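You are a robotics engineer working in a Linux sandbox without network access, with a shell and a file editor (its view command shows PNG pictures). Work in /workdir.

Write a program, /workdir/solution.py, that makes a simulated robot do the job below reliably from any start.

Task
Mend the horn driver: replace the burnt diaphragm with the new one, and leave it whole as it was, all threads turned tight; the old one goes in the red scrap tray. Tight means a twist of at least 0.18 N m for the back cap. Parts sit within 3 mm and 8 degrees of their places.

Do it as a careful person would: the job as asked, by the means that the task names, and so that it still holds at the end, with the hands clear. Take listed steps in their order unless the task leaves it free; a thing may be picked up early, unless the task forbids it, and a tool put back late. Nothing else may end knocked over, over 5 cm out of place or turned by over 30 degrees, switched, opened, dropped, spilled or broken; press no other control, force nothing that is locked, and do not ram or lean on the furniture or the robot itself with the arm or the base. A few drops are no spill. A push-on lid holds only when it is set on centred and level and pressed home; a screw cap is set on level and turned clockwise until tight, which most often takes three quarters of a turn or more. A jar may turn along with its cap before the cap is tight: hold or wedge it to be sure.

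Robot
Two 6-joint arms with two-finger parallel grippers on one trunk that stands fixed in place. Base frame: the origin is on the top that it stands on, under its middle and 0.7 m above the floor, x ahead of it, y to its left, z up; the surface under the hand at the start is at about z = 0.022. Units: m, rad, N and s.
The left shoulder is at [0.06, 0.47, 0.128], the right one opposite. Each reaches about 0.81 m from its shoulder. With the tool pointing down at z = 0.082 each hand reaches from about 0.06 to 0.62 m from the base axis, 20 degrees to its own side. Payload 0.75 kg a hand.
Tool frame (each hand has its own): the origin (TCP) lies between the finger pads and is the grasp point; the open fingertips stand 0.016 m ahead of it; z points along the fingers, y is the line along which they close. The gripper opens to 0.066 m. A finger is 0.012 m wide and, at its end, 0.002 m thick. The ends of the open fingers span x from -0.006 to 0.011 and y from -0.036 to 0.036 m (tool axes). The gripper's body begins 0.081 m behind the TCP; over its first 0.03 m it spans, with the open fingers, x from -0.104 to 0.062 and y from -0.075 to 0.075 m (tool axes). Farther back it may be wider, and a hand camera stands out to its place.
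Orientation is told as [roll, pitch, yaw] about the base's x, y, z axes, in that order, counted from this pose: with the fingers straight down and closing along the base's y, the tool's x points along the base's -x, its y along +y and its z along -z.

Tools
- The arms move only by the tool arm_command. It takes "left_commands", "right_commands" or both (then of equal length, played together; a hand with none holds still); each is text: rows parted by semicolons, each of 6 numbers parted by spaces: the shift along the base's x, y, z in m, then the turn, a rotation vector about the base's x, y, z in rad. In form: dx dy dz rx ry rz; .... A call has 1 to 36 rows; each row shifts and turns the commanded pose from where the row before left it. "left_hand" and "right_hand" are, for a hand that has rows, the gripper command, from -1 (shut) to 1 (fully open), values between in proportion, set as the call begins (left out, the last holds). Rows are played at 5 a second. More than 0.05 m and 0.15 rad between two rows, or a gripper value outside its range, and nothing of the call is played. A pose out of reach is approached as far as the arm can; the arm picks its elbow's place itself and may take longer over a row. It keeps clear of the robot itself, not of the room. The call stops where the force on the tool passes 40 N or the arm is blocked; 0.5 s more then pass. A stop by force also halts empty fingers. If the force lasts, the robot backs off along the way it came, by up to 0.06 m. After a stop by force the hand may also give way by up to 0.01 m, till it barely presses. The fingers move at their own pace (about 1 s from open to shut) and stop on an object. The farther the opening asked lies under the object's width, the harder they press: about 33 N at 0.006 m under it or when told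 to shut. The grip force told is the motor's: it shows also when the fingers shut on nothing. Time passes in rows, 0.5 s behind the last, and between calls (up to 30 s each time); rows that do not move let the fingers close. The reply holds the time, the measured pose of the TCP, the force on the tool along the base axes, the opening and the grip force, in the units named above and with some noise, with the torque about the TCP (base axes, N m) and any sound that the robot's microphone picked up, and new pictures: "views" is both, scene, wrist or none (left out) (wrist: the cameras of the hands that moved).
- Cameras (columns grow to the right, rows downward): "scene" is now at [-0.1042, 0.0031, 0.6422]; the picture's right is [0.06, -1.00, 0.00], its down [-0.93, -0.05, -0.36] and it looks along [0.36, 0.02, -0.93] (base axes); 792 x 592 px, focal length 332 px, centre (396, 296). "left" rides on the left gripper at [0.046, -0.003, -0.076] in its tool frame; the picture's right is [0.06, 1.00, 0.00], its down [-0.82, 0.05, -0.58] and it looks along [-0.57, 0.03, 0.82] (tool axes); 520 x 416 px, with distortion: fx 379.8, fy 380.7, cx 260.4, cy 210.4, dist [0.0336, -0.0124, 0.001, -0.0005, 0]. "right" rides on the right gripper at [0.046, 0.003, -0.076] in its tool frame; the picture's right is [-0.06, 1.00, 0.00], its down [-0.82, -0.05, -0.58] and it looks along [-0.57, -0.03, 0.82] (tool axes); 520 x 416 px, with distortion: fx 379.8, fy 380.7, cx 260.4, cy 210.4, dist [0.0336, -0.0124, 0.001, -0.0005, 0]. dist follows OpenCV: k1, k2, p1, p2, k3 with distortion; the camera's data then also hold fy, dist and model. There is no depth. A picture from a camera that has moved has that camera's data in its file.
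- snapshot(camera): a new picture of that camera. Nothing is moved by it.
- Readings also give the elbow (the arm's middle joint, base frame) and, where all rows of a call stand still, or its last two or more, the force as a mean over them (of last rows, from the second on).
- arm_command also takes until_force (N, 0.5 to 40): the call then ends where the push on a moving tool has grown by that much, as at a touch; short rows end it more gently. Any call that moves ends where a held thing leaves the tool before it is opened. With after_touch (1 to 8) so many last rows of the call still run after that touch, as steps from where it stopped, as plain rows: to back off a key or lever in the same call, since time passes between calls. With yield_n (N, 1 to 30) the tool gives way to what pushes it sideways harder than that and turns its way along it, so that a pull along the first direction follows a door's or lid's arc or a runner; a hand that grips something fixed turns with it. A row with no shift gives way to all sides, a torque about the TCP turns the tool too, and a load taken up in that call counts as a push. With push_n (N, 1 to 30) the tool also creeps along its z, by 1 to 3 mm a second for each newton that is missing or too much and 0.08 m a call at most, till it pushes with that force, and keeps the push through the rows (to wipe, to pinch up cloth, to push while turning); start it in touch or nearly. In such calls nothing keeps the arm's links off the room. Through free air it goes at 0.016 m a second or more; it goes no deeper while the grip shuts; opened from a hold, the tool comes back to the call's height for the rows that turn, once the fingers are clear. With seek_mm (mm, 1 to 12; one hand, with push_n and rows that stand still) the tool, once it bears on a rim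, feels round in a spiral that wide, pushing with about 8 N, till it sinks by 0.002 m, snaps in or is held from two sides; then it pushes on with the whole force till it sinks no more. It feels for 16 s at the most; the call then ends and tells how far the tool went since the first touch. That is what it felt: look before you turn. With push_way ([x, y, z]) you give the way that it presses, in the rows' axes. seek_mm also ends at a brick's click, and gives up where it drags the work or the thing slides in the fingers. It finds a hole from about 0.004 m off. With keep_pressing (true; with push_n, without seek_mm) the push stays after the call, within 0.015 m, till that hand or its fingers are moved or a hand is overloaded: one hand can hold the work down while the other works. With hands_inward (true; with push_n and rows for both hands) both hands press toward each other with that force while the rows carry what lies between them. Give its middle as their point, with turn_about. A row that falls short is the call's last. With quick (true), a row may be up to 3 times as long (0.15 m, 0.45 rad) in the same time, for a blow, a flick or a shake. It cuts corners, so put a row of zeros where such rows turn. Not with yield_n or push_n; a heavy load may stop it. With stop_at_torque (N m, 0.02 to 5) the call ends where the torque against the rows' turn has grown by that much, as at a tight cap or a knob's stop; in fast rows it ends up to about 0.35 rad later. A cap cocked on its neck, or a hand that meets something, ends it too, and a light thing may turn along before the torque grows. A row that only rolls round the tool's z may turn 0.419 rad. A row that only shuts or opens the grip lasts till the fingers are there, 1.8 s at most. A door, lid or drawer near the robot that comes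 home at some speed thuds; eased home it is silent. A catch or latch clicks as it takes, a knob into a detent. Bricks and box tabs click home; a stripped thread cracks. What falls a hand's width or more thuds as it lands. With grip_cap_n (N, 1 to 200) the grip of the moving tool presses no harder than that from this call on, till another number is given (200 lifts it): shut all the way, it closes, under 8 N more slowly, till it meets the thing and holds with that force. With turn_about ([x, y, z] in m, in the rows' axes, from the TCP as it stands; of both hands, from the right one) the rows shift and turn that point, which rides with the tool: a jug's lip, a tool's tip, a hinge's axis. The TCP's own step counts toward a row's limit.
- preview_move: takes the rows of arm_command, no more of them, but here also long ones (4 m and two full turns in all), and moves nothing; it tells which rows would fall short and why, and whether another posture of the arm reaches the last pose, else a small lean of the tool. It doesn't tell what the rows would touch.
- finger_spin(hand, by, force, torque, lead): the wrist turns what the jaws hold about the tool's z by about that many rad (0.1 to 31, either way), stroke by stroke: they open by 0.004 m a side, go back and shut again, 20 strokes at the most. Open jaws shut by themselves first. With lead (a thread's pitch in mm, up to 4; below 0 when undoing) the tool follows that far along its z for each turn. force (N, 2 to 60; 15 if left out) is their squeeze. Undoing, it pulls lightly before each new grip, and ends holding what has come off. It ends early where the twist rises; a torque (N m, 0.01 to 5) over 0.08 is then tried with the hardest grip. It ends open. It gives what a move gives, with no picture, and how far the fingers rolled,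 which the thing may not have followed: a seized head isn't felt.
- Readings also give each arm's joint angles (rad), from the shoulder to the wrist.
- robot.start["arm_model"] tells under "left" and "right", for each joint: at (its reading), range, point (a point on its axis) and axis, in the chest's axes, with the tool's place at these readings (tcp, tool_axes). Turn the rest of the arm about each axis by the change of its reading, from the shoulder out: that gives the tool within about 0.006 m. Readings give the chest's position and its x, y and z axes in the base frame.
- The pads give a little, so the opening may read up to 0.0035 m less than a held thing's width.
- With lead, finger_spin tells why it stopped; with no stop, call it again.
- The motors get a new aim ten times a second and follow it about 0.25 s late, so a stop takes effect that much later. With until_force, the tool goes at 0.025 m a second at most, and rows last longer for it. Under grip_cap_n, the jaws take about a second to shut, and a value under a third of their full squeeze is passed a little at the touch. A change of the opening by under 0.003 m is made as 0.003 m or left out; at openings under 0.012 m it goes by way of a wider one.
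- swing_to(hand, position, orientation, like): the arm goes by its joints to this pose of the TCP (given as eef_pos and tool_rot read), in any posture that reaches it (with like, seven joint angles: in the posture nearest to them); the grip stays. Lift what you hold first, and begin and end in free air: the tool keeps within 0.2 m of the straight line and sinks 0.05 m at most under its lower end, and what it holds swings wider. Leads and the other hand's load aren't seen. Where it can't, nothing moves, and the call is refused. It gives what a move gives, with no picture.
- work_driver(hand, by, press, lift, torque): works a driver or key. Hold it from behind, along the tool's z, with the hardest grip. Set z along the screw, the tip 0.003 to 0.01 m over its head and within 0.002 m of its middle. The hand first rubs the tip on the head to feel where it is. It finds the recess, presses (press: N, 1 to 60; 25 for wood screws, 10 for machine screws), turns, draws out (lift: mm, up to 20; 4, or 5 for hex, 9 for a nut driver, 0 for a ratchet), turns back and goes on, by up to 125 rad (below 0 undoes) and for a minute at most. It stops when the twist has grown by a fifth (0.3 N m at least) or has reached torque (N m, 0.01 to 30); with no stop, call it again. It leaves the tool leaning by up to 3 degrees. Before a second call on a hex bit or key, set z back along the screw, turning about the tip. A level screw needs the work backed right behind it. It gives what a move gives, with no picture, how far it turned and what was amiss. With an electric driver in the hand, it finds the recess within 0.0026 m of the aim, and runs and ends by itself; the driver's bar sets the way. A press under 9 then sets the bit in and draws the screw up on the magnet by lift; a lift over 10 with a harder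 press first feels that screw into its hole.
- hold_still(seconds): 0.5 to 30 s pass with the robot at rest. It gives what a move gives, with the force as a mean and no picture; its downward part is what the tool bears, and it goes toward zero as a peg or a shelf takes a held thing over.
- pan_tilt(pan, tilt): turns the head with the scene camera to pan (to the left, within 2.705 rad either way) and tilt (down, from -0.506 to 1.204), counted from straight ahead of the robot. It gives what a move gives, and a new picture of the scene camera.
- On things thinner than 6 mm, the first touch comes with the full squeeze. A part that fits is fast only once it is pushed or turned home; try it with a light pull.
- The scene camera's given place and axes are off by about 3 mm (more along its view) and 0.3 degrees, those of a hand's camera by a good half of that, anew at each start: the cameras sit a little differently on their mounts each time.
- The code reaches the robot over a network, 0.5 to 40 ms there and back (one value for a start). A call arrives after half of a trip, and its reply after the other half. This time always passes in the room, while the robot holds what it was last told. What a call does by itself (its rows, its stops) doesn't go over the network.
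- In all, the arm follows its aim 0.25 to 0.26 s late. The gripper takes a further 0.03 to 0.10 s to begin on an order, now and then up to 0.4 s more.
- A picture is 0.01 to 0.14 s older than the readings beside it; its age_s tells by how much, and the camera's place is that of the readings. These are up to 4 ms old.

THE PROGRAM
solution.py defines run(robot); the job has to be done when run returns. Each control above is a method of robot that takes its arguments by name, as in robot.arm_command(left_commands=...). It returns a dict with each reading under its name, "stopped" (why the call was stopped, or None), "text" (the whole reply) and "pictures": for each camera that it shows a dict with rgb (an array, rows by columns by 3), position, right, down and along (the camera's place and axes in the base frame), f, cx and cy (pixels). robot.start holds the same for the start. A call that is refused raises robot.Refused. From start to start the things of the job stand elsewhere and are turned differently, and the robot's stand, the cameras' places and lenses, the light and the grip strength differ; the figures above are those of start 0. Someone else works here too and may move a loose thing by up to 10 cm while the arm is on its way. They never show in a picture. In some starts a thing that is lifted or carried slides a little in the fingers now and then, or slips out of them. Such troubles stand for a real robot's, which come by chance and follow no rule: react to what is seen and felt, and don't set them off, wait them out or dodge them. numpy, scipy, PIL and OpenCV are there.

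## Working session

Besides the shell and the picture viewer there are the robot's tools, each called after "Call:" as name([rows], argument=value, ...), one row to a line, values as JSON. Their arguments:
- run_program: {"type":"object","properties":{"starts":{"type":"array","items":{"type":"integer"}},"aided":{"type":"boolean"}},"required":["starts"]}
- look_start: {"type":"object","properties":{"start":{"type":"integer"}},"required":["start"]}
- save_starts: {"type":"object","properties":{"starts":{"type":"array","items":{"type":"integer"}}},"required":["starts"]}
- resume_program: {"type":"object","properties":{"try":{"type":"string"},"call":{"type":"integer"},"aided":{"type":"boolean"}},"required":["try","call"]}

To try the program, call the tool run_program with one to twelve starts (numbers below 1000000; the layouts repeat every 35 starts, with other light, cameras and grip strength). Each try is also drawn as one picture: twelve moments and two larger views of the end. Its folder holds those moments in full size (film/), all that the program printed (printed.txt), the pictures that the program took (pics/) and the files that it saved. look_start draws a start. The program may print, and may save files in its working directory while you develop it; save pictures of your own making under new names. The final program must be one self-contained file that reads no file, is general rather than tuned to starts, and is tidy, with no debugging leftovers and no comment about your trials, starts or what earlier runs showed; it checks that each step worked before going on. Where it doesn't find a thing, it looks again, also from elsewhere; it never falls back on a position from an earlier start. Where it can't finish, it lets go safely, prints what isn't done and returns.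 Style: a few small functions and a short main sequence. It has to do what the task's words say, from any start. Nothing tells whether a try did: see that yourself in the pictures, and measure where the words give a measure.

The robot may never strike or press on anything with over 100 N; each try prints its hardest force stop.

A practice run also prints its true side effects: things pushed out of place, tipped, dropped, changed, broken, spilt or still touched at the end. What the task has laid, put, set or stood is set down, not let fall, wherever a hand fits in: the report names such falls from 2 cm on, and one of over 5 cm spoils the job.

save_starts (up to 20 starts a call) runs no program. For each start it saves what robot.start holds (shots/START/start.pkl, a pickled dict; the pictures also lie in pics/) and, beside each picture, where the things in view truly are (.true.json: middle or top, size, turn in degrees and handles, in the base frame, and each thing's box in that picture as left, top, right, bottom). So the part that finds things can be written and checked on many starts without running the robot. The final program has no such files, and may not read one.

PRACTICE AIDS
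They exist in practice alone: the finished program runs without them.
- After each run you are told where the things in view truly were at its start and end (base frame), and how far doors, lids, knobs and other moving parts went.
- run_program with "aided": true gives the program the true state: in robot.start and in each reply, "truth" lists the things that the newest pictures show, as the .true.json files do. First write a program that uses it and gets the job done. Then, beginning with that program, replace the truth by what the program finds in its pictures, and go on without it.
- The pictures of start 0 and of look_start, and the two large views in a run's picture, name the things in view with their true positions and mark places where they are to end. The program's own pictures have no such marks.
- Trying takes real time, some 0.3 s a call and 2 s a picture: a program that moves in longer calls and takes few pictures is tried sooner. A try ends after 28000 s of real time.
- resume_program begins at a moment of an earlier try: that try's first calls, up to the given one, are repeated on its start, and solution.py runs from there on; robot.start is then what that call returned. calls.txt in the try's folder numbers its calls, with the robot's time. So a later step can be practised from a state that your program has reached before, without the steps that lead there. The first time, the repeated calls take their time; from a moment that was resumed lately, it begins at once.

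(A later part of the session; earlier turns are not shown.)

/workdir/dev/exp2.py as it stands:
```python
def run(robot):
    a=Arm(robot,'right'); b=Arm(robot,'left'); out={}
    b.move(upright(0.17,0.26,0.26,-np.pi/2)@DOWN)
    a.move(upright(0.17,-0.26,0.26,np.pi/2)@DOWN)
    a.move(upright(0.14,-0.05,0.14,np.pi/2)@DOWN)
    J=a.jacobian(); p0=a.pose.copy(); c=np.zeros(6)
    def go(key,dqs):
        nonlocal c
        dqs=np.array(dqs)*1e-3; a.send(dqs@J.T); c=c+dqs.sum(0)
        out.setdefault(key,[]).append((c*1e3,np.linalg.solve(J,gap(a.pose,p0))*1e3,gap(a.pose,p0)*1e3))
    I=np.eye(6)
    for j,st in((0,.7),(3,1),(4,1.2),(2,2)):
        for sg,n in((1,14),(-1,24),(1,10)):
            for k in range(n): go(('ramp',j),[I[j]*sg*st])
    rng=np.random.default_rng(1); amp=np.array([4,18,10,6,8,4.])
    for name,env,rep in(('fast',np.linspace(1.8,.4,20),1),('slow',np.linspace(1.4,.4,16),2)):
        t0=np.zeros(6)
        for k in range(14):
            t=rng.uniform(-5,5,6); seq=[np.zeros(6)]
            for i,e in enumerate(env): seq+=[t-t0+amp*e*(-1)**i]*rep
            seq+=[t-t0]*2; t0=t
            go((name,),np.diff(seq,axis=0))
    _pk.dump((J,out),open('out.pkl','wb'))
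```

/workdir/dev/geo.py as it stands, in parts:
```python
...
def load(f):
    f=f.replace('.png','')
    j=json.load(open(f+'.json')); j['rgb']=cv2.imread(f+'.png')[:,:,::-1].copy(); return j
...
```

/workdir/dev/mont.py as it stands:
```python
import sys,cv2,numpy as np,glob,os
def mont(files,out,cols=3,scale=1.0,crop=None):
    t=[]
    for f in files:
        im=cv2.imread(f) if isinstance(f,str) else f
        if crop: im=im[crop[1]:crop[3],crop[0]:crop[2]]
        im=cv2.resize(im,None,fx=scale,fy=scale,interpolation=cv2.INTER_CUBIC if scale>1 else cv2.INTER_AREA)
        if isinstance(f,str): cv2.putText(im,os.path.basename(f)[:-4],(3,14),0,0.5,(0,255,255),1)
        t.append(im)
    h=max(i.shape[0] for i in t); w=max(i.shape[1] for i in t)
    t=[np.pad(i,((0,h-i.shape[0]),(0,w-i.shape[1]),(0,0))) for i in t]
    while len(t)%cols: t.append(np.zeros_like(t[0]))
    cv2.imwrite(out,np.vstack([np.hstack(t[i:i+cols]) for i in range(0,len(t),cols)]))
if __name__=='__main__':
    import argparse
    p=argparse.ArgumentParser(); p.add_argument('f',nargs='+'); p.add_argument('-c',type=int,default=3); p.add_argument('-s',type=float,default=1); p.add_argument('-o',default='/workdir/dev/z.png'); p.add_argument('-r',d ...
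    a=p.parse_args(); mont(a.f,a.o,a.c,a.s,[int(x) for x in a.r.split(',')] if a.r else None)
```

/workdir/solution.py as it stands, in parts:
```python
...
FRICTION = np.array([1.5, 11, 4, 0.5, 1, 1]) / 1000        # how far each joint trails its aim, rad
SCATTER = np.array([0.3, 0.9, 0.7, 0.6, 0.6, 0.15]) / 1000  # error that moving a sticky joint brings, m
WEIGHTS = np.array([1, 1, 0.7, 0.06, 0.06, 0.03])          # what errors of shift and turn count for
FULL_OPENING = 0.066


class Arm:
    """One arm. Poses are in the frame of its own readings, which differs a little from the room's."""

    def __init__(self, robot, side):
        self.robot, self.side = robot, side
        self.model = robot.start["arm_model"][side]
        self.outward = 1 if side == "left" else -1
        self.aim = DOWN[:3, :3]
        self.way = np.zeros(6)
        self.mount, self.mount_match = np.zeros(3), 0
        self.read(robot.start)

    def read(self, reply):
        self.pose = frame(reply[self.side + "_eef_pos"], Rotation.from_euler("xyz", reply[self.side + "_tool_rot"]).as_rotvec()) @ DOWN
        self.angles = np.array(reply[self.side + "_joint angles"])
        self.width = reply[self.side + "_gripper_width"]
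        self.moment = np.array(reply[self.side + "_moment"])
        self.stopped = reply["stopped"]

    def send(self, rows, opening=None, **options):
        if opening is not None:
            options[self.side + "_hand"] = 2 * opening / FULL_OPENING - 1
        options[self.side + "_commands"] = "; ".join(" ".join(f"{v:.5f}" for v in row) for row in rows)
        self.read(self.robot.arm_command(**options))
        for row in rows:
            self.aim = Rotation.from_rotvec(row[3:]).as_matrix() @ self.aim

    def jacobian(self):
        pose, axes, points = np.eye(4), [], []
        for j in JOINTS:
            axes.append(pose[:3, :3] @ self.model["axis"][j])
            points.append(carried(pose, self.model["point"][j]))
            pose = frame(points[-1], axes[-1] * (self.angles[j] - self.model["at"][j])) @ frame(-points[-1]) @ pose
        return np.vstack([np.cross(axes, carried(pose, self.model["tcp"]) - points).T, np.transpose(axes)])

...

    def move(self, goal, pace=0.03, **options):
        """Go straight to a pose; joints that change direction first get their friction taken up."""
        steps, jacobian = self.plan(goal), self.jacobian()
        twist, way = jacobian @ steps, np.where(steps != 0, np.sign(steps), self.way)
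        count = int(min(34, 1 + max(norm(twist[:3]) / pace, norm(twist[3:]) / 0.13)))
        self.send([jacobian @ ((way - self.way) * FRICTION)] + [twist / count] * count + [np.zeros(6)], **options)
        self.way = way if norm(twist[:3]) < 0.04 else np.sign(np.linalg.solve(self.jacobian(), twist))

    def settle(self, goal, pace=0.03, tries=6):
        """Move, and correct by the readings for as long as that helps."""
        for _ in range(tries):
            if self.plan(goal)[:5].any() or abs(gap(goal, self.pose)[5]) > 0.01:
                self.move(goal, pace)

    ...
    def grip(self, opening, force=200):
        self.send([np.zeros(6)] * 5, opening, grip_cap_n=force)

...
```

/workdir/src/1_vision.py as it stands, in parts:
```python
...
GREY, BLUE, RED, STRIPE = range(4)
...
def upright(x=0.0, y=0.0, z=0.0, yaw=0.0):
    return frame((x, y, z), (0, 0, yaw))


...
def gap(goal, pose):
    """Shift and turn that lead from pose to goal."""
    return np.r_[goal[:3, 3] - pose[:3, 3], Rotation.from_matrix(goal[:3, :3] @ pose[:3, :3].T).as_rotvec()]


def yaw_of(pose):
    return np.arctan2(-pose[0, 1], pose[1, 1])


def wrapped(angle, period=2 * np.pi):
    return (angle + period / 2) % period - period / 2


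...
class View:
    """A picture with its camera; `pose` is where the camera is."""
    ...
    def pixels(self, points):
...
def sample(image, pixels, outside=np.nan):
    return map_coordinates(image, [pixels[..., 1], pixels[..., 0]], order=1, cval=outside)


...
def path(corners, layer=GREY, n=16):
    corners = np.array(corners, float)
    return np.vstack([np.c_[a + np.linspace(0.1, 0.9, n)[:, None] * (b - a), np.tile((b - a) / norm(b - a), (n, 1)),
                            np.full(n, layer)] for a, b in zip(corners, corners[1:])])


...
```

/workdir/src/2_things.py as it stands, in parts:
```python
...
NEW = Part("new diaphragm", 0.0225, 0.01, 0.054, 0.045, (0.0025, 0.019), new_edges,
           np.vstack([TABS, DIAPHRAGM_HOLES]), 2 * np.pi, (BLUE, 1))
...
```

```bash
cd /workdir; cut -c1-190 runs/012_start1/log.txt | sed 's/right_hand/g/; s/grip_cap_n/N/'; grep -E "CAP|MISS| T " runs/012_start8/log.txt
```

```text
1 4s l d[-118.0 227.4 -0.2 -28.8 10.5 -1568.1]  -> [170.5 261.5 271.3] [38.0 3.0] -1.571 F 2.9 -2.7 1.9 Mz 0.0 w 0.0661 0.0 
      T new diaphragm [0.14, 0.127, 0.01] -118.0 0
      T back cap [0.14, -0.05, 0.067] -90.0 0
2 7s r d[-122.8 40.3 -77.4 23.6 -2.9 1570.9]  -> [167.8 -260.3 261.8] [28.0 -3.2] 1.562 F 2.7 2.9 3.7 Mz 0.0 w 0.0661 0.1 
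      T horn driver magnet [0.14, -0.05, 0.036] -90.0 0
yaw 1.382574821490126
3 10s r d[-25.7 214.1 -94.6 -18.1 -20.9 -181.4]  -> [137.7 -50.9 164.2] [3.3 17.7] 1.388 F -0.1 -4.6 -0.9 Mz 0.01 w 0.0661 0.0 
   4 see driver q 0.98 [146.1 -48.6 -1.1] tilt[-29.6 3.1] yaw -0.020 moved [6.1 1.4 -1.1]
5 12s r d[0.0 0.0 0.0 6.4 0.7 -2600.0]  -> [139.7 -49.6 165.3] [2.3 19.1] -1.204 F -0.7 -4.9 -1.6 Mz 0.01 w 0.0661 0.0 
6 14s r d[2.4 -0.4 -46.8 24.6 -33.8 -33.3]  -> [143.1 -48.5 120.5] [-35.3 -14.2] -1.242 F 0.5 0.1 0.7 Mz -0.03 w 0.0661 0.1 
7 15s r d[-0.7 0.1 0.0 0.0 0.0 1.6]  -> [142.6 -48.5 120.3] [-34.4 -13.8] -1.243 F 0.2 -0.7 1.2 Mz 0.0 w 0.0661 0.0 
MISS [-0.2 0.3 0.5 -17.1 4.8 5.0]
   8 see driver q 0.86 [143.6 -47.7 -1.2] tilt[-26.2 -1.7] yaw -0.015 moved [-2.5 0.9 -0.1]
   8 see back cap q 0.97 [142.4 -47.7 43.6] tilt[-26.3 -0.8] yaw -0.015 moved [-0.0 0.1 -0.2]
CAP [-0.0 0.1 44.8]
9 17s r d[-1.6 0.7 -25.7 -13.2 2.9 5.5]  -> [140.5 -48.8 97.0] [-32.8 -6.1] -1.237 F -0.3 0.2 1.9 Mz 0.01 w 0.0661 0.1 
10 18s r d[1.8 0.7 -2.5 -0.3 0.0 3.4]  -> [140.7 -47.8 93.1] [-32.5 -3.9] -1.236 F -0.3 -0.7 1.3 Mz -0.01 w 0.0661 0.0 
11 19s r d[0.4 2.0 3.8 3.4 -0.7 -0.3]  -> [140.7 -48.1 92.8] [-31.3 1.8] -1.236 F -0.1 -5.8 -0.9 Mz -0.01 w 0.0661 0.1 
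12 20s r d[0.2 0.9 11.2 25.8 -4.5 0.0]  -> [141.1 -46.8 95.4] [-32.9 0.1] -1.234 F -0.2 3.5 -1.2 Mz -0.01 w 0.0661 0.0 
13 22s r d[-0.6 -3.3 -3.1 -10.9 1.9 0.0]  -> [141.1 -47.0 95.8] [-32.9 0.2] -1.236 F 1.0 4.1 -1.6 Mz -0.01 w 0.0661 0.1 
14 23s r d[-0.2 -0.9 -0.9 -3.0 0.5 0.0]  -> [140.7 -48.7 94.0] [-31.7 5.9] -1.236 F 0.9 6.7 0.1 Mz 0.01 w 0.0661 0.0 
MISS [0.3 0.9 0.6 7.5 5.5 3.0]
15 25s r d[0.0 0.0 0.0 0.0 0.0 0.0] {'N': 200, 'g': -0.09} -> [141.1 -49.6 94.3] [-32.7 8.7] -1.234 F 0.7 3.1 -0.5 Mz 0.02 w 0.0405 33.3 
16 28s r d[0.0 0.0 1.5 -188.3 -136.2 5194.8]  -> [139.5 -49.7 95.9] [-22.1 4.1] -2.319 F 0.5 3.0 -1.3 Mz -0.03 w 0.0405 32.9 
      T back cap [0.14, -0.05, 0.069] -152.0 0
17 30s r d[0.0 0.0 0.0 0.0 0.0 0.0] {'N': 200, 'g': 0.82} -> [141.2 -50.1 96.1] [-32.8 5.8] -2.318 F 0.9 4.6 -0.7 Mz 0.0 w 0.0596 0.1 
19 34s r d[0.0 0.0 0.0 188.3 136.2 -5194.8]  -> [141.2 -50.0 96.4] [-33.0 3.1] -1.227 F 1.9 7.0 -0.4 Mz 0.0 w 0.0596 0.0 
   20 see driver q 0.70 [143.4 -48.3 -1.2] tilt[-27.3 -1.7] yaw -0.022 moved [-0.2 -0.6 -0.0]
   20 see back cap q 0.91 [142.1 -48.3 45.6] tilt[-26.8 -0.8] yaw -0.022 moved [-0.1 0.1 2.0]
CAP [-0.0 0.1 46.8]
21 35s r d[-1.7 2.2 0.0 9.7 -1.6 -11.3]  -> [140.6 -49.8 96.5] [-32.9 3.7] -1.246 F 0.7 3.5 -0.6 Mz 0.01 w 0.0596 0.2 
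22 36s r d[0.2 1.4 0.0 6.6 -1.1 8.5]  -> [141.0 -47.6 96.8] [-34.1 -8.4] -1.243 F 0.1 2.8 -0.3 Mz -0.06 w 0.0596 0.1 
23 37s r d[-0.2 -1.2 -0.0 -6.2 1.0 -0.2]  -> [140.9 -47.6 97.0] [-34.1 -8.5] -1.241 F 0.5 1.7 -0.3 Mz -0.01 w 0.0596 0.1 
24 38s r d[-0.1 -0.8 -0.0 -4.2 0.7 -0.1]  -> [140.9 -47.6 97.1] [-35.0 -8.8] -1.241 F 0.9 3.5 -1.1 Mz 0.0 w 0.0596 0.1 
25 39s r d[-0.1 -0.8 -0.0 -4.2 0.7 -0.1]  -> [140.3 -49.6 97.0] [-33.2 1.3] -1.241 F 0.4 1.3 -1.5 Mz 0.02 w 0.0596 0.0 
26 40s r d[0.3 1.6 0.0 8.0 -1.3 0.3]  -> [140.4 -48.5 97.2] [-33.5 -4.0] -1.243 F 1.0 3.3 0.1 Mz 0.0 w 0.0596 0.1 
MISS [0.3 0.1 -0.6 -2.4 6.1 3.3]
27 42s r d[0.0 0.0 0.0 0.0 0.0 0.0] {'N': 200, 'g': -0.09} -> [140.7 -48.5 97.2] [-34.4 -4.5] -1.238 F 0.5 1.5 -0.4 Mz -0.04 w 0.0403 32.9 
      T back cap [0.14, -0.05, 0.069] -153.0 0
28 46s r d[0.0 0.0 1.5 -196.8 -186.1 5192.9]  -> [140.7 -48.5 98.5] [-29.6 -6.3] -2.333 F 1.4 0.2 -5.2 Mz -0.03 w 0.0403 32.7 
      T back cap [0.14, -0.05, 0.071] 145.0 0
29 48s r d[0.0 0.0 0.0 0.0 0.0 0.0] {'N': 200, 'g': 0.82} -> [140.8 -48.4 98.5] [-29.6 -6.3] -2.333 F -0.1 -1.5 -0.7 Mz -0.03 w 0.0605 0.1 
31 52s r d[0.0 0.0 0.0 196.8 186.1 -5192.9]  -> [140.4 -47.7 98.8] [-33.7 -9.7] -1.232 F 0.4 2.7 -0.3 Mz -0.01 w 0.0605 0.3 
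   32 see driver q 0.83 [143.5 -48.4 -1.2] tilt[-26.8 -1.8] yaw -0.020 moved [0.1 -0.1 0.0]
   32 see back cap q 0.92 [142.2 -48.3 47.1] tilt[-27.2 -2.6] yaw -0.020 moved [-0.1 0.2 1.5]
CAP [-0.0 0.2 48.4]
33 53s r d[1.6 -1.0 -0.7 -2.4 0.4 -4.2]  -> [140.4 -47.8 98.9] [-33.7 -9.5] -1.239 F 0.4 5.3 0.4 Mz -0.01 w 0.0605 0.1 
34 54s r d[0.4 -0.8 -0.7 -2.2 0.4 -1.1]  -> [140.2 -48.9 98.9] [-33.5 -4.1] -1.241 F -0.4 -0.3 -1.1 Mz -0.01 w 0.0605 0.1 
35 56s r d[0.5 -0.1 0.0 0.0 0.0 -1.1]  -> [140.7 -48.9 99.1] [-33.5 -4.1] -1.239 F -0.5 -0.7 -1.8 Mz -0.03 w 0.0605 0.1 
MISS [0.1 0.5 -1.0 -2.4 6.7 1.3]
36 58s r d[0.0 0.0 0.0 0.0 0.0 0.0] {'N': 200, 'g': -0.09} -> [141.1 -48.9 99.1] [-33.5 -4.1] -1.239 F 1.0 4.3 -0.6 Mz -0.01 w 0.0407 33.0 
37 61s r d[0.0 0.0 1.5 -193.8 -160.7 5193.9]  -> [140.5 -48.7 100.5] [-26.7 -9.1] -2.332 F -0.3 2.2 -3.8 Mz -0.03 w 0.0407 32.8 
      T back cap [0.14, -0.05, 0.072] 82.0 0
38 63s r d[0.0 0.0 0.0 0.0 0.0 0.0] {'N': 200, 'g': 0.82} -> [142.0 -49.0 100.5] [-33.0 -7.4] -2.325 F 0.0 1.2 -0.8 Mz -0.04 w 0.0596 0.1 
40 66s r d[0.0 0.0 0.0 193.8 160.7 -5193.9]  -> [142.0 -50.5 100.1] [-34.1 -2.3] -1.236 F 0.3 -1.1 -0.7 Mz -0.05 w 0.0596 0.0 
   41 see driver q 0.73 [143.5 -48.2 -1.5] tilt[-28.1 -1.8] yaw -0.022 moved [0.0 0.3 -0.3]
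   41 see back cap q 0.92 [142.1 -48.1 48.6] tilt[-26.8 -2.2] yaw -0.022 moved [-0.1 0.1 1.8]
CAP [-0.0 0.1 50.1]
42 68s r d[-2.6 2.4 0.0 9.2 -1.5 -1.1]  -> [141.3 -48.8 100.2] [-34.1 -8.3] -1.248 F 0.2 -0.8 -0.2 Mz 0.02 w 0.0596 0.0 
43 69s r d[-0.7 0.1 0.0 -0.3 -0.1 11.5]  -> [140.5 -48.7 100.5] [-34.4 -7.7] -1.237 F 0.5 0.5 -0.1 Mz 0.01 w 0.0596 0.0 
MISS [0.1 0.5 -0.9 -5.8 6.3 -2.2]
44 71s r d[0.0 0.0 0.0 0.0 0.0 0.0] {'N': 200, 'g': -0.09} -> [141.0 -48.5 100.5] [-35.3 -8.0] -1.237 F 0.7 -1.4 0.1 Mz 0.03 w 0.0403 33.2 
45 74s r d[0.0 0.0 1.5 -199.6 -208.7 5192.0]  -> [139.9 -48.6 101.6] [-30.8 -9.5] -2.322 F -0.2 -1.8 -1.6 Mz 0.01 w 0.0403 32.9 
      T back cap [0.14, -0.05, 0.074] 20.0 1
46 76s r d[0.0 0.0 0.0 0.0 0.0 0.0] {'N': 200, 'g': 0.82} -> [139.9 -48.5 101.8] [-30.8 -9.7] -2.318 F 1.0 -1.2 0.1 Mz -0.02 w 0.0605 0.0 
      T back cap [0.14, -0.05, 0.073] 20.0 0
48 79s r d[0.0 0.0 0.0 199.6 208.7 -5192.0]  -> [139.0 -47.9 101.5] [-33.9 -12.2] -1.225 F -0.5 -1.3 -1.4 Mz 0.06 w 0.0605 0.0 
   49 see driver q 0.84 [143.3 -48.6 -1.1] tilt[-25.4 -1.9] yaw -0.024 moved [-0.2 -0.4 0.4]
   49 see back cap q 0.90 [141.6 -48.4 50.1] tilt[-26.2 -0.2] yaw -0.024 moved [-0.4 0.3 1.0]
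CAP [-0.4 0.3 51.2]
50 81s r d[2.7 -0.5 0.0 0.5 0.2 -20.5]  -> [140.3 -48.2 101.7] [-34.4 -13.7] -1.246 F -0.3 0.1 0.7 Mz -0.02 w 0.0605 0.0 
MISS [0.0 -0.3 -0.6 -11.9 9.0 4.6]
51 83s r d[0.0 0.0 0.0 0.0 0.0 0.0] {'N': 200, 'g': -0.09} -> [140.4 -48.1 101.8] [-34.5 -13.5] -1.252 F -0.3 -0.6 0.2 Mz -0.03 w 0.0407 33.1 
      T back cap [0.14, -0.05, 0.074] 20.0 0
52 86s r d[0.0 0.0 1.5 -202.9 -207.1 5191.9]  -> [140.9 -48.9 102.4] [-33.1 -11.1] -2.342 F -0.7 -2.6 -2.2 Mz -0.01 w 0.0407 32.9 
      T back cap [0.14, -0.051, 0.074] -43.0 1
53 88s r d[0.0 0.0 0.0 0.0 0.0 0.0] {'N': 200, 'g': 0.82} -> [141.0 -48.7 102.7] [-33.0 -12.6] -2.339 F -0.2 -1.3 -0.9 Mz 0.01 w 0.0596 0.1 
      T back cap [0.141, -0.051, 0.073] -42.0 0
55 92s r d[0.0 0.0 0.0 202.9 207.1 -5191.9]  -> [141.8 -48.3 103.2] [-38.0 -12.5] -1.253 F 0.8 -0.3 -1.5 Mz 0.0 w 0.0596 0.0 
   56 see driver q 0.77 [143.3 -48.2 -1.4] tilt[-26.0 -1.9] yaw -0.021 moved [-0.0 0.4 -0.3]
   56 see back cap q 0.92 [142.2 -48.4 49.7] tilt[-25.8 -2.1] yaw -0.021 moved [0.2 -0.1 -0.0]
CAP [0.2 -0.1 51.1]
57 93s r d[-1.2 -0.5 -12.1 -26.4 15.8 17.2]  -> [142.6 -48.3 96.2] [-27.2 2.2] -1.238 F -0.5 -5.2 1.6 Mz 0.02 w 0.0598 0.4 
      T back cap [0.142, -0.05, 0.075] -42.0 4
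58 94s r d[-3.0 0.3 13.9 25.7 -4.8 6.8]  -> [139.7 -49.1 97.9] [-21.2 3.1] -1.232 F -0.2 1.1 -2.6 Mz 0.06 w 0.0596 0.0 
      T back cap [0.14, -0.05, 0.073] -42.0 0
59 95s r d[2.9 2.9 5.0 7.9 -1.5 -5.5]  -> [140.1 -46.8 102.6] [-23.3 -6.1] -1.232 F 0.5 0.3 -2.8 Mz -0.01 w 0.0596 0.0 
60 96s r d[0.3 -4.1 -3.9 -13.3 2.4 -2.4]  -> [140.1 -47.1 103.0] [-23.3 -6.0] -1.235 F 0.6 3.9 -1.5 Mz 0.01 w 0.0596 0.0 
61 98s r d[0.8 -1.0 -2.3 -0.2 0.1 -2.1]  -> [140.2 -48.0 102.3] [-23.7 -5.0] -1.237 F 1.0 5.1 0.4 Mz -0.02 w 0.0596 0.1 
62 99s r d[0.6 -0.8 -11.1 -25.4 4.6 -1.7]  -> [140.5 -49.3 99.9] [-22.8 1.6] -1.236 F -1.0 -1.1 0.8 Mz 0.02 w 0.0596 0.0 
MISS [0.3 0.9 0.8 3.6 -3.2 -2.3]
63 101s r d[0.0 0.0 0.0 0.0 0.0 0.0] {'N': 200, 'g': -0.09} -> [140.9 -49.7 99.8] [-23.1 2.6] -1.239 F -0.2 0.3 4.4 Mz 0.0 w 0.0403 33.0 
      T back cap [0.14, -0.051, 0.074] -42.0 0
64 102s r d[0.5 2.6 21.7 27.6 -5.3 -0.7]  -> [140.8 -50.1 105.9] [-21.6 10.5] -1.238 F 0.7 1.0 -3.9 Mz -0.01 w 0.0403 33.1 
      T back cap [0.14, -0.052, 0.079] -42.0 0
   65 see driver q 0.72 [143.8 -48.0 -1.6] tilt[-26.6 -1.9] yaw -0.023 moved [0.5 0.2 -0.2]
   65 see back cap q 0.92 [141.9 -49.3 55.6] tilt[-27.5 6.4] yaw -0.021 moved [0.2 -1.1 -4.1]
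66 105s r d[0.1 0.0 30.0 -0.1 -0.7 -2.0]  -> [141.3 -49.0 135.6] [-21.6 10.5] -1.239 F 0.1 1.1 -3.5 Mz 0.02 w 0.0403 33.2 
      T back cap [0.14, -0.051, 0.109] -42.0 0
      T new diaphragm [0.117, 0.171, 0.01] -115.0 0
      T back cap [0.14, 0.0, 0.067] -90.0 0
      T horn driver magnet [0.14, 0.0, 0.036] -90.0 0
MISS [0.1 1.1 0.7 -1.2 5.4 3.0]
CAP [-0.0 -0.1 44.7]
MISS [-0.1 0.0 -1.1 -1.8 -2.2 -3.8]
      T back cap [0.14, 0.0, 0.069] -153.0 0
      T back cap [0.14, 0.0, 0.068] 78.0 0
CAP [0.0 -0.0 46.0]
MISS [-0.3 0.1 -0.2 -0.9 -5.5 9.5]
      T back cap [0.14, 0.0, 0.068] 77.0 0
      T back cap [0.139, -0.001, 0.07] 15.0 0
      T horn driver magnet [0.139, -0.001, 0.036] -89.0 0
CAP [0.0 -0.1 47.5]
MISS [-0.1 -0.3 -0.9 -9.7 -4.1 1.1]
      T back cap [0.141, -0.003, 0.072] -48.0 0
      T horn driver magnet [0.141, -0.003, 0.036] -92.0 0
      T horn driver magnet [0.141, -0.003, 0.036] -91.0 0
CAP [0.0 -0.0 49.3]
MISS [0.9 -0.3 -0.8 7.0 -3.4 -3.6]
      T back cap [0.141, -0.003, 0.073] -110.0 0
CAP [-0.0 -0.0 50.6]
MISS [0.2 -0.2 0.1 -8.2 -1.9 -2.1]
      T back cap [0.141, -0.003, 0.073] -111.0 0
      T back cap [0.142, -0.004, 0.076] -173.0 1
      T back cap [0.141, -0.004, 0.073] -175.0 0
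CAP [-0.2 -0.4 50.9]
MISS [-0.2 0.2 -0.5 -10.1 1.7 -1.2]
      T back cap [0.141, -0.003, 0.074] -175.0 0
      T back cap [0.141, -0.003, 0.083] -175.0 0
      T back cap [0.141, -0.001, 0.11] -175.0 1
```

```bash
cd /workdir; sed -n '/^CAP/,$p' runs/012_start8/log.txt | cut -c1-170 | sed 's/right_hand/g/; s/grip_cap_n/N/' | grep -v "see back" | head -42; python dev/mont.py runs/012_start8/fit00[48].png runs/012_start8/pics/01[0-9]_right.png -c 3 -s 0.9; ls runs/012_start8/pics | grep png | tr '\n' ' '
```

```text
CAP [-0.0 -0.1 44.7]
13 22s r d[1.2 0.1 -36.4 -22.3 14.4 -2.4]  -> [133.8 3.4 101.1] [30.3 -32.3] -1.26 F 0.4 0.3 2.1 Mz 0.04 w 0.0659 0.0 
14 23s r d[1.0 -0.3 -2.0 -4.1 0.7 -2.1]  -> [134.8 3.0 100.2] [30.3 -32.3] -1.26 F -0.6 1.8 1.6 Mz 0.02 w 0.0659 0.0 
MISS [-0.1 0.0 -1.1 -1.8 -2.2 -3.8]
15 25s r d[0.0 0.0 0.0 0.0 0.0 0.0] {'N': 200, 'g': -0.09} -> [135.5 3.5 99.8] [30.0 -34.4] -1.258 F -0.1 -0.7 6.1 Mz 0.02 w 0.0403 25.5 
16 28s r d[0.0 0.0 1.5 184.5 -226.5 5191.8]  -> [135.5 3.5 100.6] [36.9 -26.7] -2.351 F -0.7 0.6 3.8 Mz -0.06 w 0.0403 25.6 
      T back cap [0.14, 0.0, 0.069] -153.0 0
17 30s r d[0.0 0.0 0.0 0.0 0.0 0.0] {'N': 200, 'g': 0.82} -> [135.6 3.4 100.3] [38.5 -24.9] -2.342 F -0.8 -2.0 0.4 Mz 0.01 w 0.0603 0.1 
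19 34s r d[0.0 0.0 0.0 -184.5 226.5 -5191.8]  -> [136.4 1.1 94.6] [32.5 -18.8] -1.253 F -1.3 -4.7 -0.9 Mz 0.0 w 0.0603 0.4 
      T back cap [0.14, 0.0, 0.068] 78.0 0
   20 see driver q 0.78 [133.2 5.4 3.6] tilt[26.6 -30.9] yaw -0.067 moved [1.1 -0.7 0.1]
CAP [0.0 -0.0 46.0]
21 35s r d[-1.8 2.2 16.4 36.9 -6.4 -10.8]  -> [136.1 2.3 100.7] [31.8 -32.1] -1.274 F 1.1 0.5 -2.6 Mz 0.04 w 0.0603 0.0 
MISS [-0.3 0.1 -0.2 -0.9 -5.5 9.5]
22 37s r d[0.0 0.0 0.0 0.0 0.0 0.0] {'N': 200, 'g': -0.09} -> [135.8 2.5 101.7] [32.4 -34.0] -1.274 F 0.9 4.3 -3.1 Mz 0.02 w 0.0407 26.3 
      T back cap [0.14, 0.0, 0.068] 77.0 0
23 41s r d[0.0 -0.1 1.5 147.1 -419.7 5181.0]  -> [134.2 2.1 103.8] [35.8 -36.3] -2.363 F 0.4 -1.9 -10.1 Mz -0.07 w 0.0403 26.2 
      T back cap [0.139, -0.001, 0.07] 15.0 0
      T horn driver magnet [0.139, -0.001, 0.036] -89.0 0
24 43s r d[0.0 0.0 0.0 0.0 0.0 0.0] {'N': 200, 'g': 0.82} -> [134.1 2.5 104.5] [36.7 -36.8] -2.357 F -0.6 0.5 -1.4 Mz 0.02 w 0.0596 0.0 
26 46s r d[0.0 0.0 0.0 -147.1 419.7 -5181.0]  -> [135.1 3.3 105.8] [28.3 -44.6] -1.274 F 0.0 0.5 -2.7 Mz 0.01 w 0.0596 0.0 
   27 see driver q 0.88 [131.7 5.0 3.7] tilt[26.5 -31.7] yaw -0.053 moved [-1.5 -0.4 0.1]
CAP [0.0 -0.1 47.5]
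28 47s r d[-0.8 -1.7 -3.6 -3.9 -0.3 24.7]  -> [134.5 2.9 103.1] [30.9 -42.4] -1.251 F 1.2 6.5 0.0 Mz -0.01 w 0.0596 0.0 
29 49s r d[-0.2 -1.1 -1.2 -4.0 0.7 0.0]  -> [134.5 2.1 102.9] [30.5 -41.5] -1.252 F 0.7 3.2 -1.1 Mz 0.01 w 0.0596 0.0 
30 50s r d[-0.1 -0.6 -0.6 -2.1 0.4 0.0]  -> [134.4 2.0 103.0] [30.5 -41.5] -1.252 F 0.8 2.9 0.3 Mz 0.0 w 0.0596 0.2 
MISS [-0.1 -0.3 -0.9 -9.7 -4.1 1.1]
31 52s r d[0.0 0.0 0.0 0.0 0.0 0.0] {'N': 200, 'g': -0.09} -> [135.0 1.9 103.1] [29.5 -41.9] -1.255 F 1.1 4.2 -0.3 Mz 0.04 w 0.0403 25.5 
32 55s r d[0.0 -0.1 1.5 161.3 -364.0 5184.8]  -> [136.6 0.0 104.5] [36.6 -38.3] -2.341 F 1.2 3.8 -0.8 Mz -0.05 w 0.0403 25.5 
      T back cap [0.141, -0.003, 0.072] -48.0 0
      T horn driver magnet [0.141, -0.003, 0.036] -92.0 0
33 57s r d[0.0 0.0 0.0 0.0 0.0 0.0] {'N': 200, 'g': 0.82} -> [134.9 -0.2 104.6] [36.8 -35.3] -2.335 F -0.1 -2.1 -1.2 Mz -0.02 w 0.0596 0.0 
      T horn driver magnet [0.141, -0.003, 0.036] -91.0 0
35 61s r d[0.0 0.0 0.0 -161.3 364.0 -5184.8]  -> [133.6 0.3 104.9] [32.1 -35.6] -1.244 F -0.5 -3.0 -2.2 Mz 0.02 w 0.0596 0.1 
   36 see driver q 0.91 [134.0 2.8 3.4] tilt[27.8 -32.3] yaw -0.092 moved [2.3 -2.2 -0.3]
CAP [0.0 -0.0 49.3]
37 62s r d[4.6 -1.3 -0.7 -3.6 1.8 -49.9]  -> [136.0 -0.3 105.4] [32.3 -36.5] -1.292 F -0.3 0.0 0.2 Mz 0.0 w 0.0596 0.0 
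38 63s r d[0.7 -0.7 -12.2 -25.3 4.5 -1.8]  -> [137.5 0.3 102.4] [31.8 -35.7] -1.297 F -0.3 0.6 3.2 Mz -0.01 w 0.0596 0.1 
39 64s r d[-1.8 1.2 3.6 0.6 -0.3 13.6]  -> [137.5 -0.8 100.4] [34.0 -24.7] -1.295 F -0.1 -3.5 -1.5 Mz -0.06 w 0.0596 0.1 
40 65s r d[-0.6 0.9 13.7 28.4 -5.2 1.5]  -> [137.5 -0.4 102.3] [29.7 -23.7] -1.291 F -0.3 0.6 -2.7 Mz -0.04 w 0.0596 0.0 
41 66s r d[-0.6 0.2 1.4 2.9 -0.5 1.4]  -> [135.8 -0.3 104.0] [31.0 -24.3] -1.288 F 1.0 0.6 -2.6 Mz 0.03 w 0.0596 0.0 
42 68s r d[2.4 -0.4 0.0 0.0 0.0 -5.2]  -> [135.9 -0.2 104.4] [31.3 -25.2] -1.286 F 1.0 0.9 -1.8 Mz -0.01 w 0.0596 0.0 
000_left.png 000_right.png 000_scene.png 005_right.png 015_right.png 023_right.png 025_right.png 032_right.png 035_right.png 044_right.png 046_right.png 059_right.png 061_right.png 071_right.png 074_right.png 081_right.png 083_right.png 
```

View /workdir/dev/z.png

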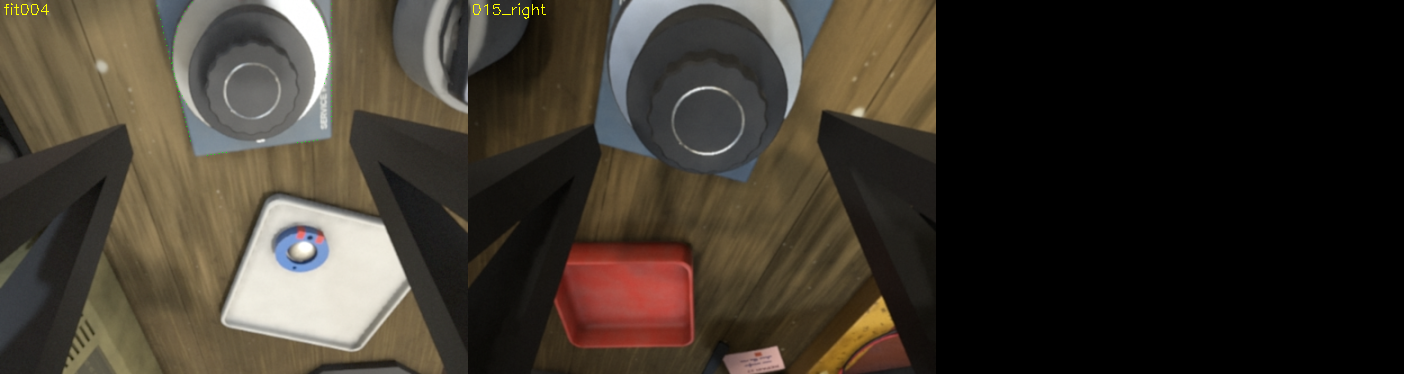

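```bash
cd /workdir; python - <<'E'
s=open('src/3_arm.py').read()
s=s.replace("[0.3, 0.9, 0.7, 0.6, 0.6, 0.15]","[0.3, 1.2, 0.7, 0.6, 0.6, 0.15]")
s=s.replace("        self.way = np.zeros(6)\n","")
a=s.index('    def move('); b=s.index('    def settle(')
s=s[:a]+'''    def lead(self, steps):
        """How far the aim must run ahead before these joints follow."""
        return self.jacobian() @ (np.sign(steps) * FRICTION)

    def travel(self, goal):
        """A long straight move. Every move leaves the joints unstrained, so that they don't creep later."""
        twist = gap(goal, self.pose)
        self.send(split(twist, 0.03))
        self.send([-self.lead(np.linalg.solve(self.jacobian(), twist))])

    def move(self, goal, pace=0.005, **options):
        """A short straight move with the joints' friction taken up."""
        steps = self.plan(goal)
        self.send([self.lead(steps), *split(self.jacobian() @ steps, pace), STILL, -self.lead(steps)], **options)

'''+s[b:]
s=s.replace("def settle(self, goal, pace=0.03, tries=6)","def settle(self, goal, pace=0.005, tries=6)")
s=s.replace("[np.zeros(6)]","[STILL]")
s=s.replace('''FULL_OPENING = 0.066
''','''FULL_OPENING = 0.066
STILL = np.zeros(6)


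def split(twist, pace):
    count = int(min(32, 1 + max(norm(twist[:3]) / pace, norm(twist[3:]) / 0.13)))
    return [twist / count] * count
''')
open('src/3_arm.py','w').write(s)
E
cat > src/4_scene.py <<'E'


# ---------------------------------------------------------------- the bench as the head sees it

CELL = 0.002
BENCH = np.stack(np.meshgrid(np.arange(-0.03, 0.33, CELL), np.arange(-0.36, 0.36, CELL), indexing="ij"), -1)
PATCH = np.stack(np.meshgrid(*[np.arange(-50, 51) * CELL] * 2, indexing="ij"), -1)


def plan_of(view, image, z):
    """A picture layer redrawn as a plan of the bench at one height."""
    return sample(image, view.pixels(np.dstack([BENCH, np.full(BENCH.shape[:2], z)])), 0)


def rim_score(plan, distance):
    """How far the plan is higher inside a shape than outside, along most of its rim."""
    bearing = np.arctan2(PATCH[..., 1], PATCH[..., 0])
    scores = []
    for sector in np.arange(8) * np.pi / 4:
        rim = (abs(wrapped(bearing - sector)) < np.pi / 8) & (abs(distance) < 0.008) & (abs(distance) > 0.001)
        inner, outer = rim & (distance < 0), rim & (distance > 0)
        scores.append(cv2.filter2D(plan, -1, inner / inner.sum() - outer / outer.sum()))
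    return np.sort(scores, axis=0)[:6].mean(0)


def find_box(view, layer, half, z):
    """Pose on the bench of the best rectangle of this colour and size."""
    plan, trials = plan_of(view, view.layers[layer], z), []
    for yaw in np.arange(-np.pi / 2, np.pi / 2, 0.15):
        score = rim_score(plan, (abs(PATCH @ upright(yaw=yaw)[:2, :2]) - half).max(-1))
        trials.append((score.max(), *BENCH.reshape(-1, 2)[score.argmax()], yaw))
    _, x, y, yaw = max(trials)
    return upright(x, y, 0, yaw)


def likely_places(view, part, count=3):
    """Where a loose part may lie, the likeliest first."""
    layer, sign = part.colour
    score = rim_score(sign * plan_of(view, view.layers[layer], 0.6 * part.height), norm(PATCH, axis=-1) - part.radius)
    for _ in range(count):
        place = BENCH.reshape(-1, 2)[score.argmax()]
        yield place, score.max()
        score[norm(BENCH - place, axis=-1) < 0.03] = -np.inf
E
cat > dev/q9.py <<'E'
import sys,pickle,json,time; sys.path.insert(0,'dev')
exec(''.join(open(f'src/{f}.py').read() for f in('1_vision','2_things','3_arm','4_scene')))
from mont import mont
np.set_printoptions(suppress=True,linewidth=200,precision=3)
ims=[]
for s in range(35):
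    o=pickle.load(open(f'shots/{s}/start.pkl','rb')); T={t['name']:t for t in json.load(open(f'shots/{s}/pics/000_scene.true.json'))['things']}
    t0=time.time(); v=View(o['pictures']['scene'])
    d=find_box(v,BLUE,(.05,.065),.0129); r=find_box(v,RED,(.055,.055),.025); n=list(likely_places(v,NEW))
    f=lambda p,k,key='centre': ((np.array(p[:2])-T[k][key][:2])*1e3).round().astype(int) if k in T else None
    print(s,o['head pan, tilt'],f(d[:3,3],'back cap'),round(yaw_of(d),2),f(r[:3,3],'scrap','top'),round(wrapped(yaw_of(r)-np.radians(T['scrap']['yaw']),np.pi/2),2) if 'scrap' in T else None,f(n[0][0],'new diaphragm'),np.array([x[1] for x in n]),round(time.time()-t0,1))
    if s<8: ims.append(np.clip(np.dstack([plan_of(v,v.rgb[...,k],0) for k in(2,1,0)])*120,0,255).astype(np.uint8)[::-1,::-1].copy())
mont(ims,'dev/z.png',4)
E
python dev/q9.py
```

```text
0 [0.056, 1.201] [0 0] 0.08 [1 1] -0.02 [5 5] [1.739 0.538 0.534] 1.3
1 [-0.223, 1.114] [2 4] -0.07 [0 7] -0.03 [4 7] [2.204 0.597 0.573] 1.3
2 [0.007, 1.091] [-2  0] -0.07 [-3  2] -0.0 [1 4] [2.123 0.568 0.543] 1.2
3 [-0.241, 0.998] [0 0] -0.07 [-1  3] 0.02 [3 3] [2.215 0.57  0.516] 1.3
4 [-0.503, 1.127] [0 2] -0.07 [-1  4] -0.01 [4 6] [2.174 0.573 0.495] 1.3
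5 [-0.45, 1.201] [ 0 -4] -0.07 [0 0] 0.03 [2 2] [2.232 0.611 0.557] 1.3
6 [-0.183, 1.201] [4 0] -0.07 [2 2] 0.02 [7 4] [2.091 0.61  0.564] 1.3
7 [-0.387, 1.201] [ 0 -4] -0.07 [0 1] 0.01 [ 3 -3] [2.512 0.668 0.594] 1.3
8 [-0.099, 1.201] [4 4] -0.07 [2 7] -0.01 [7 9] [2.387 0.596 0.556] 1.3
9 [-0.112, 1.152] [-2  2] -0.07 [-3  6] 0.01 [2 5] [1.915 0.536 0.501] 1.3
10 [-0.086, 1.201] [-2 -4] -0.07 [-2 -2] -0.01 [0 3] [2.476 0.672 0.645] 1.3
11 [-0.405, 1.201] [4 0] -0.07 [3 5] -0.02 [9 4] [2.703 0.62  0.581] 1.3
12 [-0.339, 1.031] [2 2] -0.07 [0 4] -0.05 [3 9] [2.328 0.582 0.579] 1.3
13 [-0.407, 1.131] [-4  0] -0.07 [-4  3] -0.03 [-1  4] [2.238 0.547 0.507] 1.3
14 [-0.127, 1.199] [2 0] -0.07 [2 2] -0.02 [5 6] [2.702 0.712 0.636] 1.3
15 [-0.127, 1.169] [ 4 -2] -0.07 [3 0] -0.02 [8 2] [2.161 0.549 0.5  ] 1.3
16 [-0.195, 1.154] [ 4 -2] -0.07 [3 3] -0.01 [7 1] [1.949 0.517 0.488] 1.3
17 [0.01, 1.201] [2 4] -0.07 [1 7] -0.05 [6 9] [1.961 0.559 0.532] 1.3
18 [-0.161, 1.136] [2 0] -0.07 [1 1] -0.03 [6 5] [2.417 0.668 0.601] 1.3
19 [0.07, 1.201] [0 2] -0.07 [0 2] 0.04 [0 7] [2.064 0.502 0.5  ] 1.3
20 [-0.339, 1.119] [ 2 -2] -0.07 [ 3 -2] -0.01 [3 3] [2.006 0.589 0.568] 1.3
21 [-0.377, 1.115] [-2  2] 0.08 [-1  7] -0.0 [0 5] [2.132 0.529 0.507] 1.3
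22 [-0.108, 1.152] [-6 -2] -0.07 [-7  3] -0.02 [-3  1] [2.16  0.627 0.565] 1.3
23 [-0.553, 1.166] [6 0] -0.07 [6 1] -0.04 [11  5] [2.342 0.627 0.58 ] 1.3
24 [-0.386, 1.157] [ 6 -6] -0.07 [ 5 -1] 0.01 [ 8 -3] [2.118 0.576 0.566] 1.3
25 [-0.087, 1.201] [-2  2] -0.07 [-1  4] 0.03 [2 8] [2.43  0.689 0.604] 1.3
26 [-0.279, 1.192] [0 2] -0.07 [1 4] -0.01 [4 7] [2.02  0.503 0.495] 1.3
27 [0.0, 1.052] [-6  0] 0.08 [-5 -1] -0.02 [-3  2] [2.194 0.524 0.489] 1.3
28 [0.185, 1.154] [-2 -4] -0.07 [-4 -3] -0.07 [ 0 -1] [2.028 0.509 0.487] 1.3
29 [-0.134, 1.115] [0 4] -0.07 [-1  7] 0.01 [4 8] [2.211 0.618 0.616] 1.3
30 [0.038, 1.035] [0 4] 0.08 [2 4] -0.0 [1 7] [2.038 0.587 0.554] 1.3
31 [-0.148, 1.201] [4 0] -0.07 [ 5 -1] 0.02 [10  7] [1.923 0.543 0.538] 1.3
32 [-0.222, 1.201] [-6  2] -0.07 [-6  5] 0.01 [-3  8] [2.268 0.541 0.536] 1.3
33 [-0.131, 1.201] [2 2] -0.07 [0 6] -0.03 [4 6] [1.979 0.591 0.587] 1.3
34 [0.052, 1.176] [ 4 -2] -0.07 [ 2 -2] -0.01 [8 3] [1.88  0.452 0.426] 1.3
```

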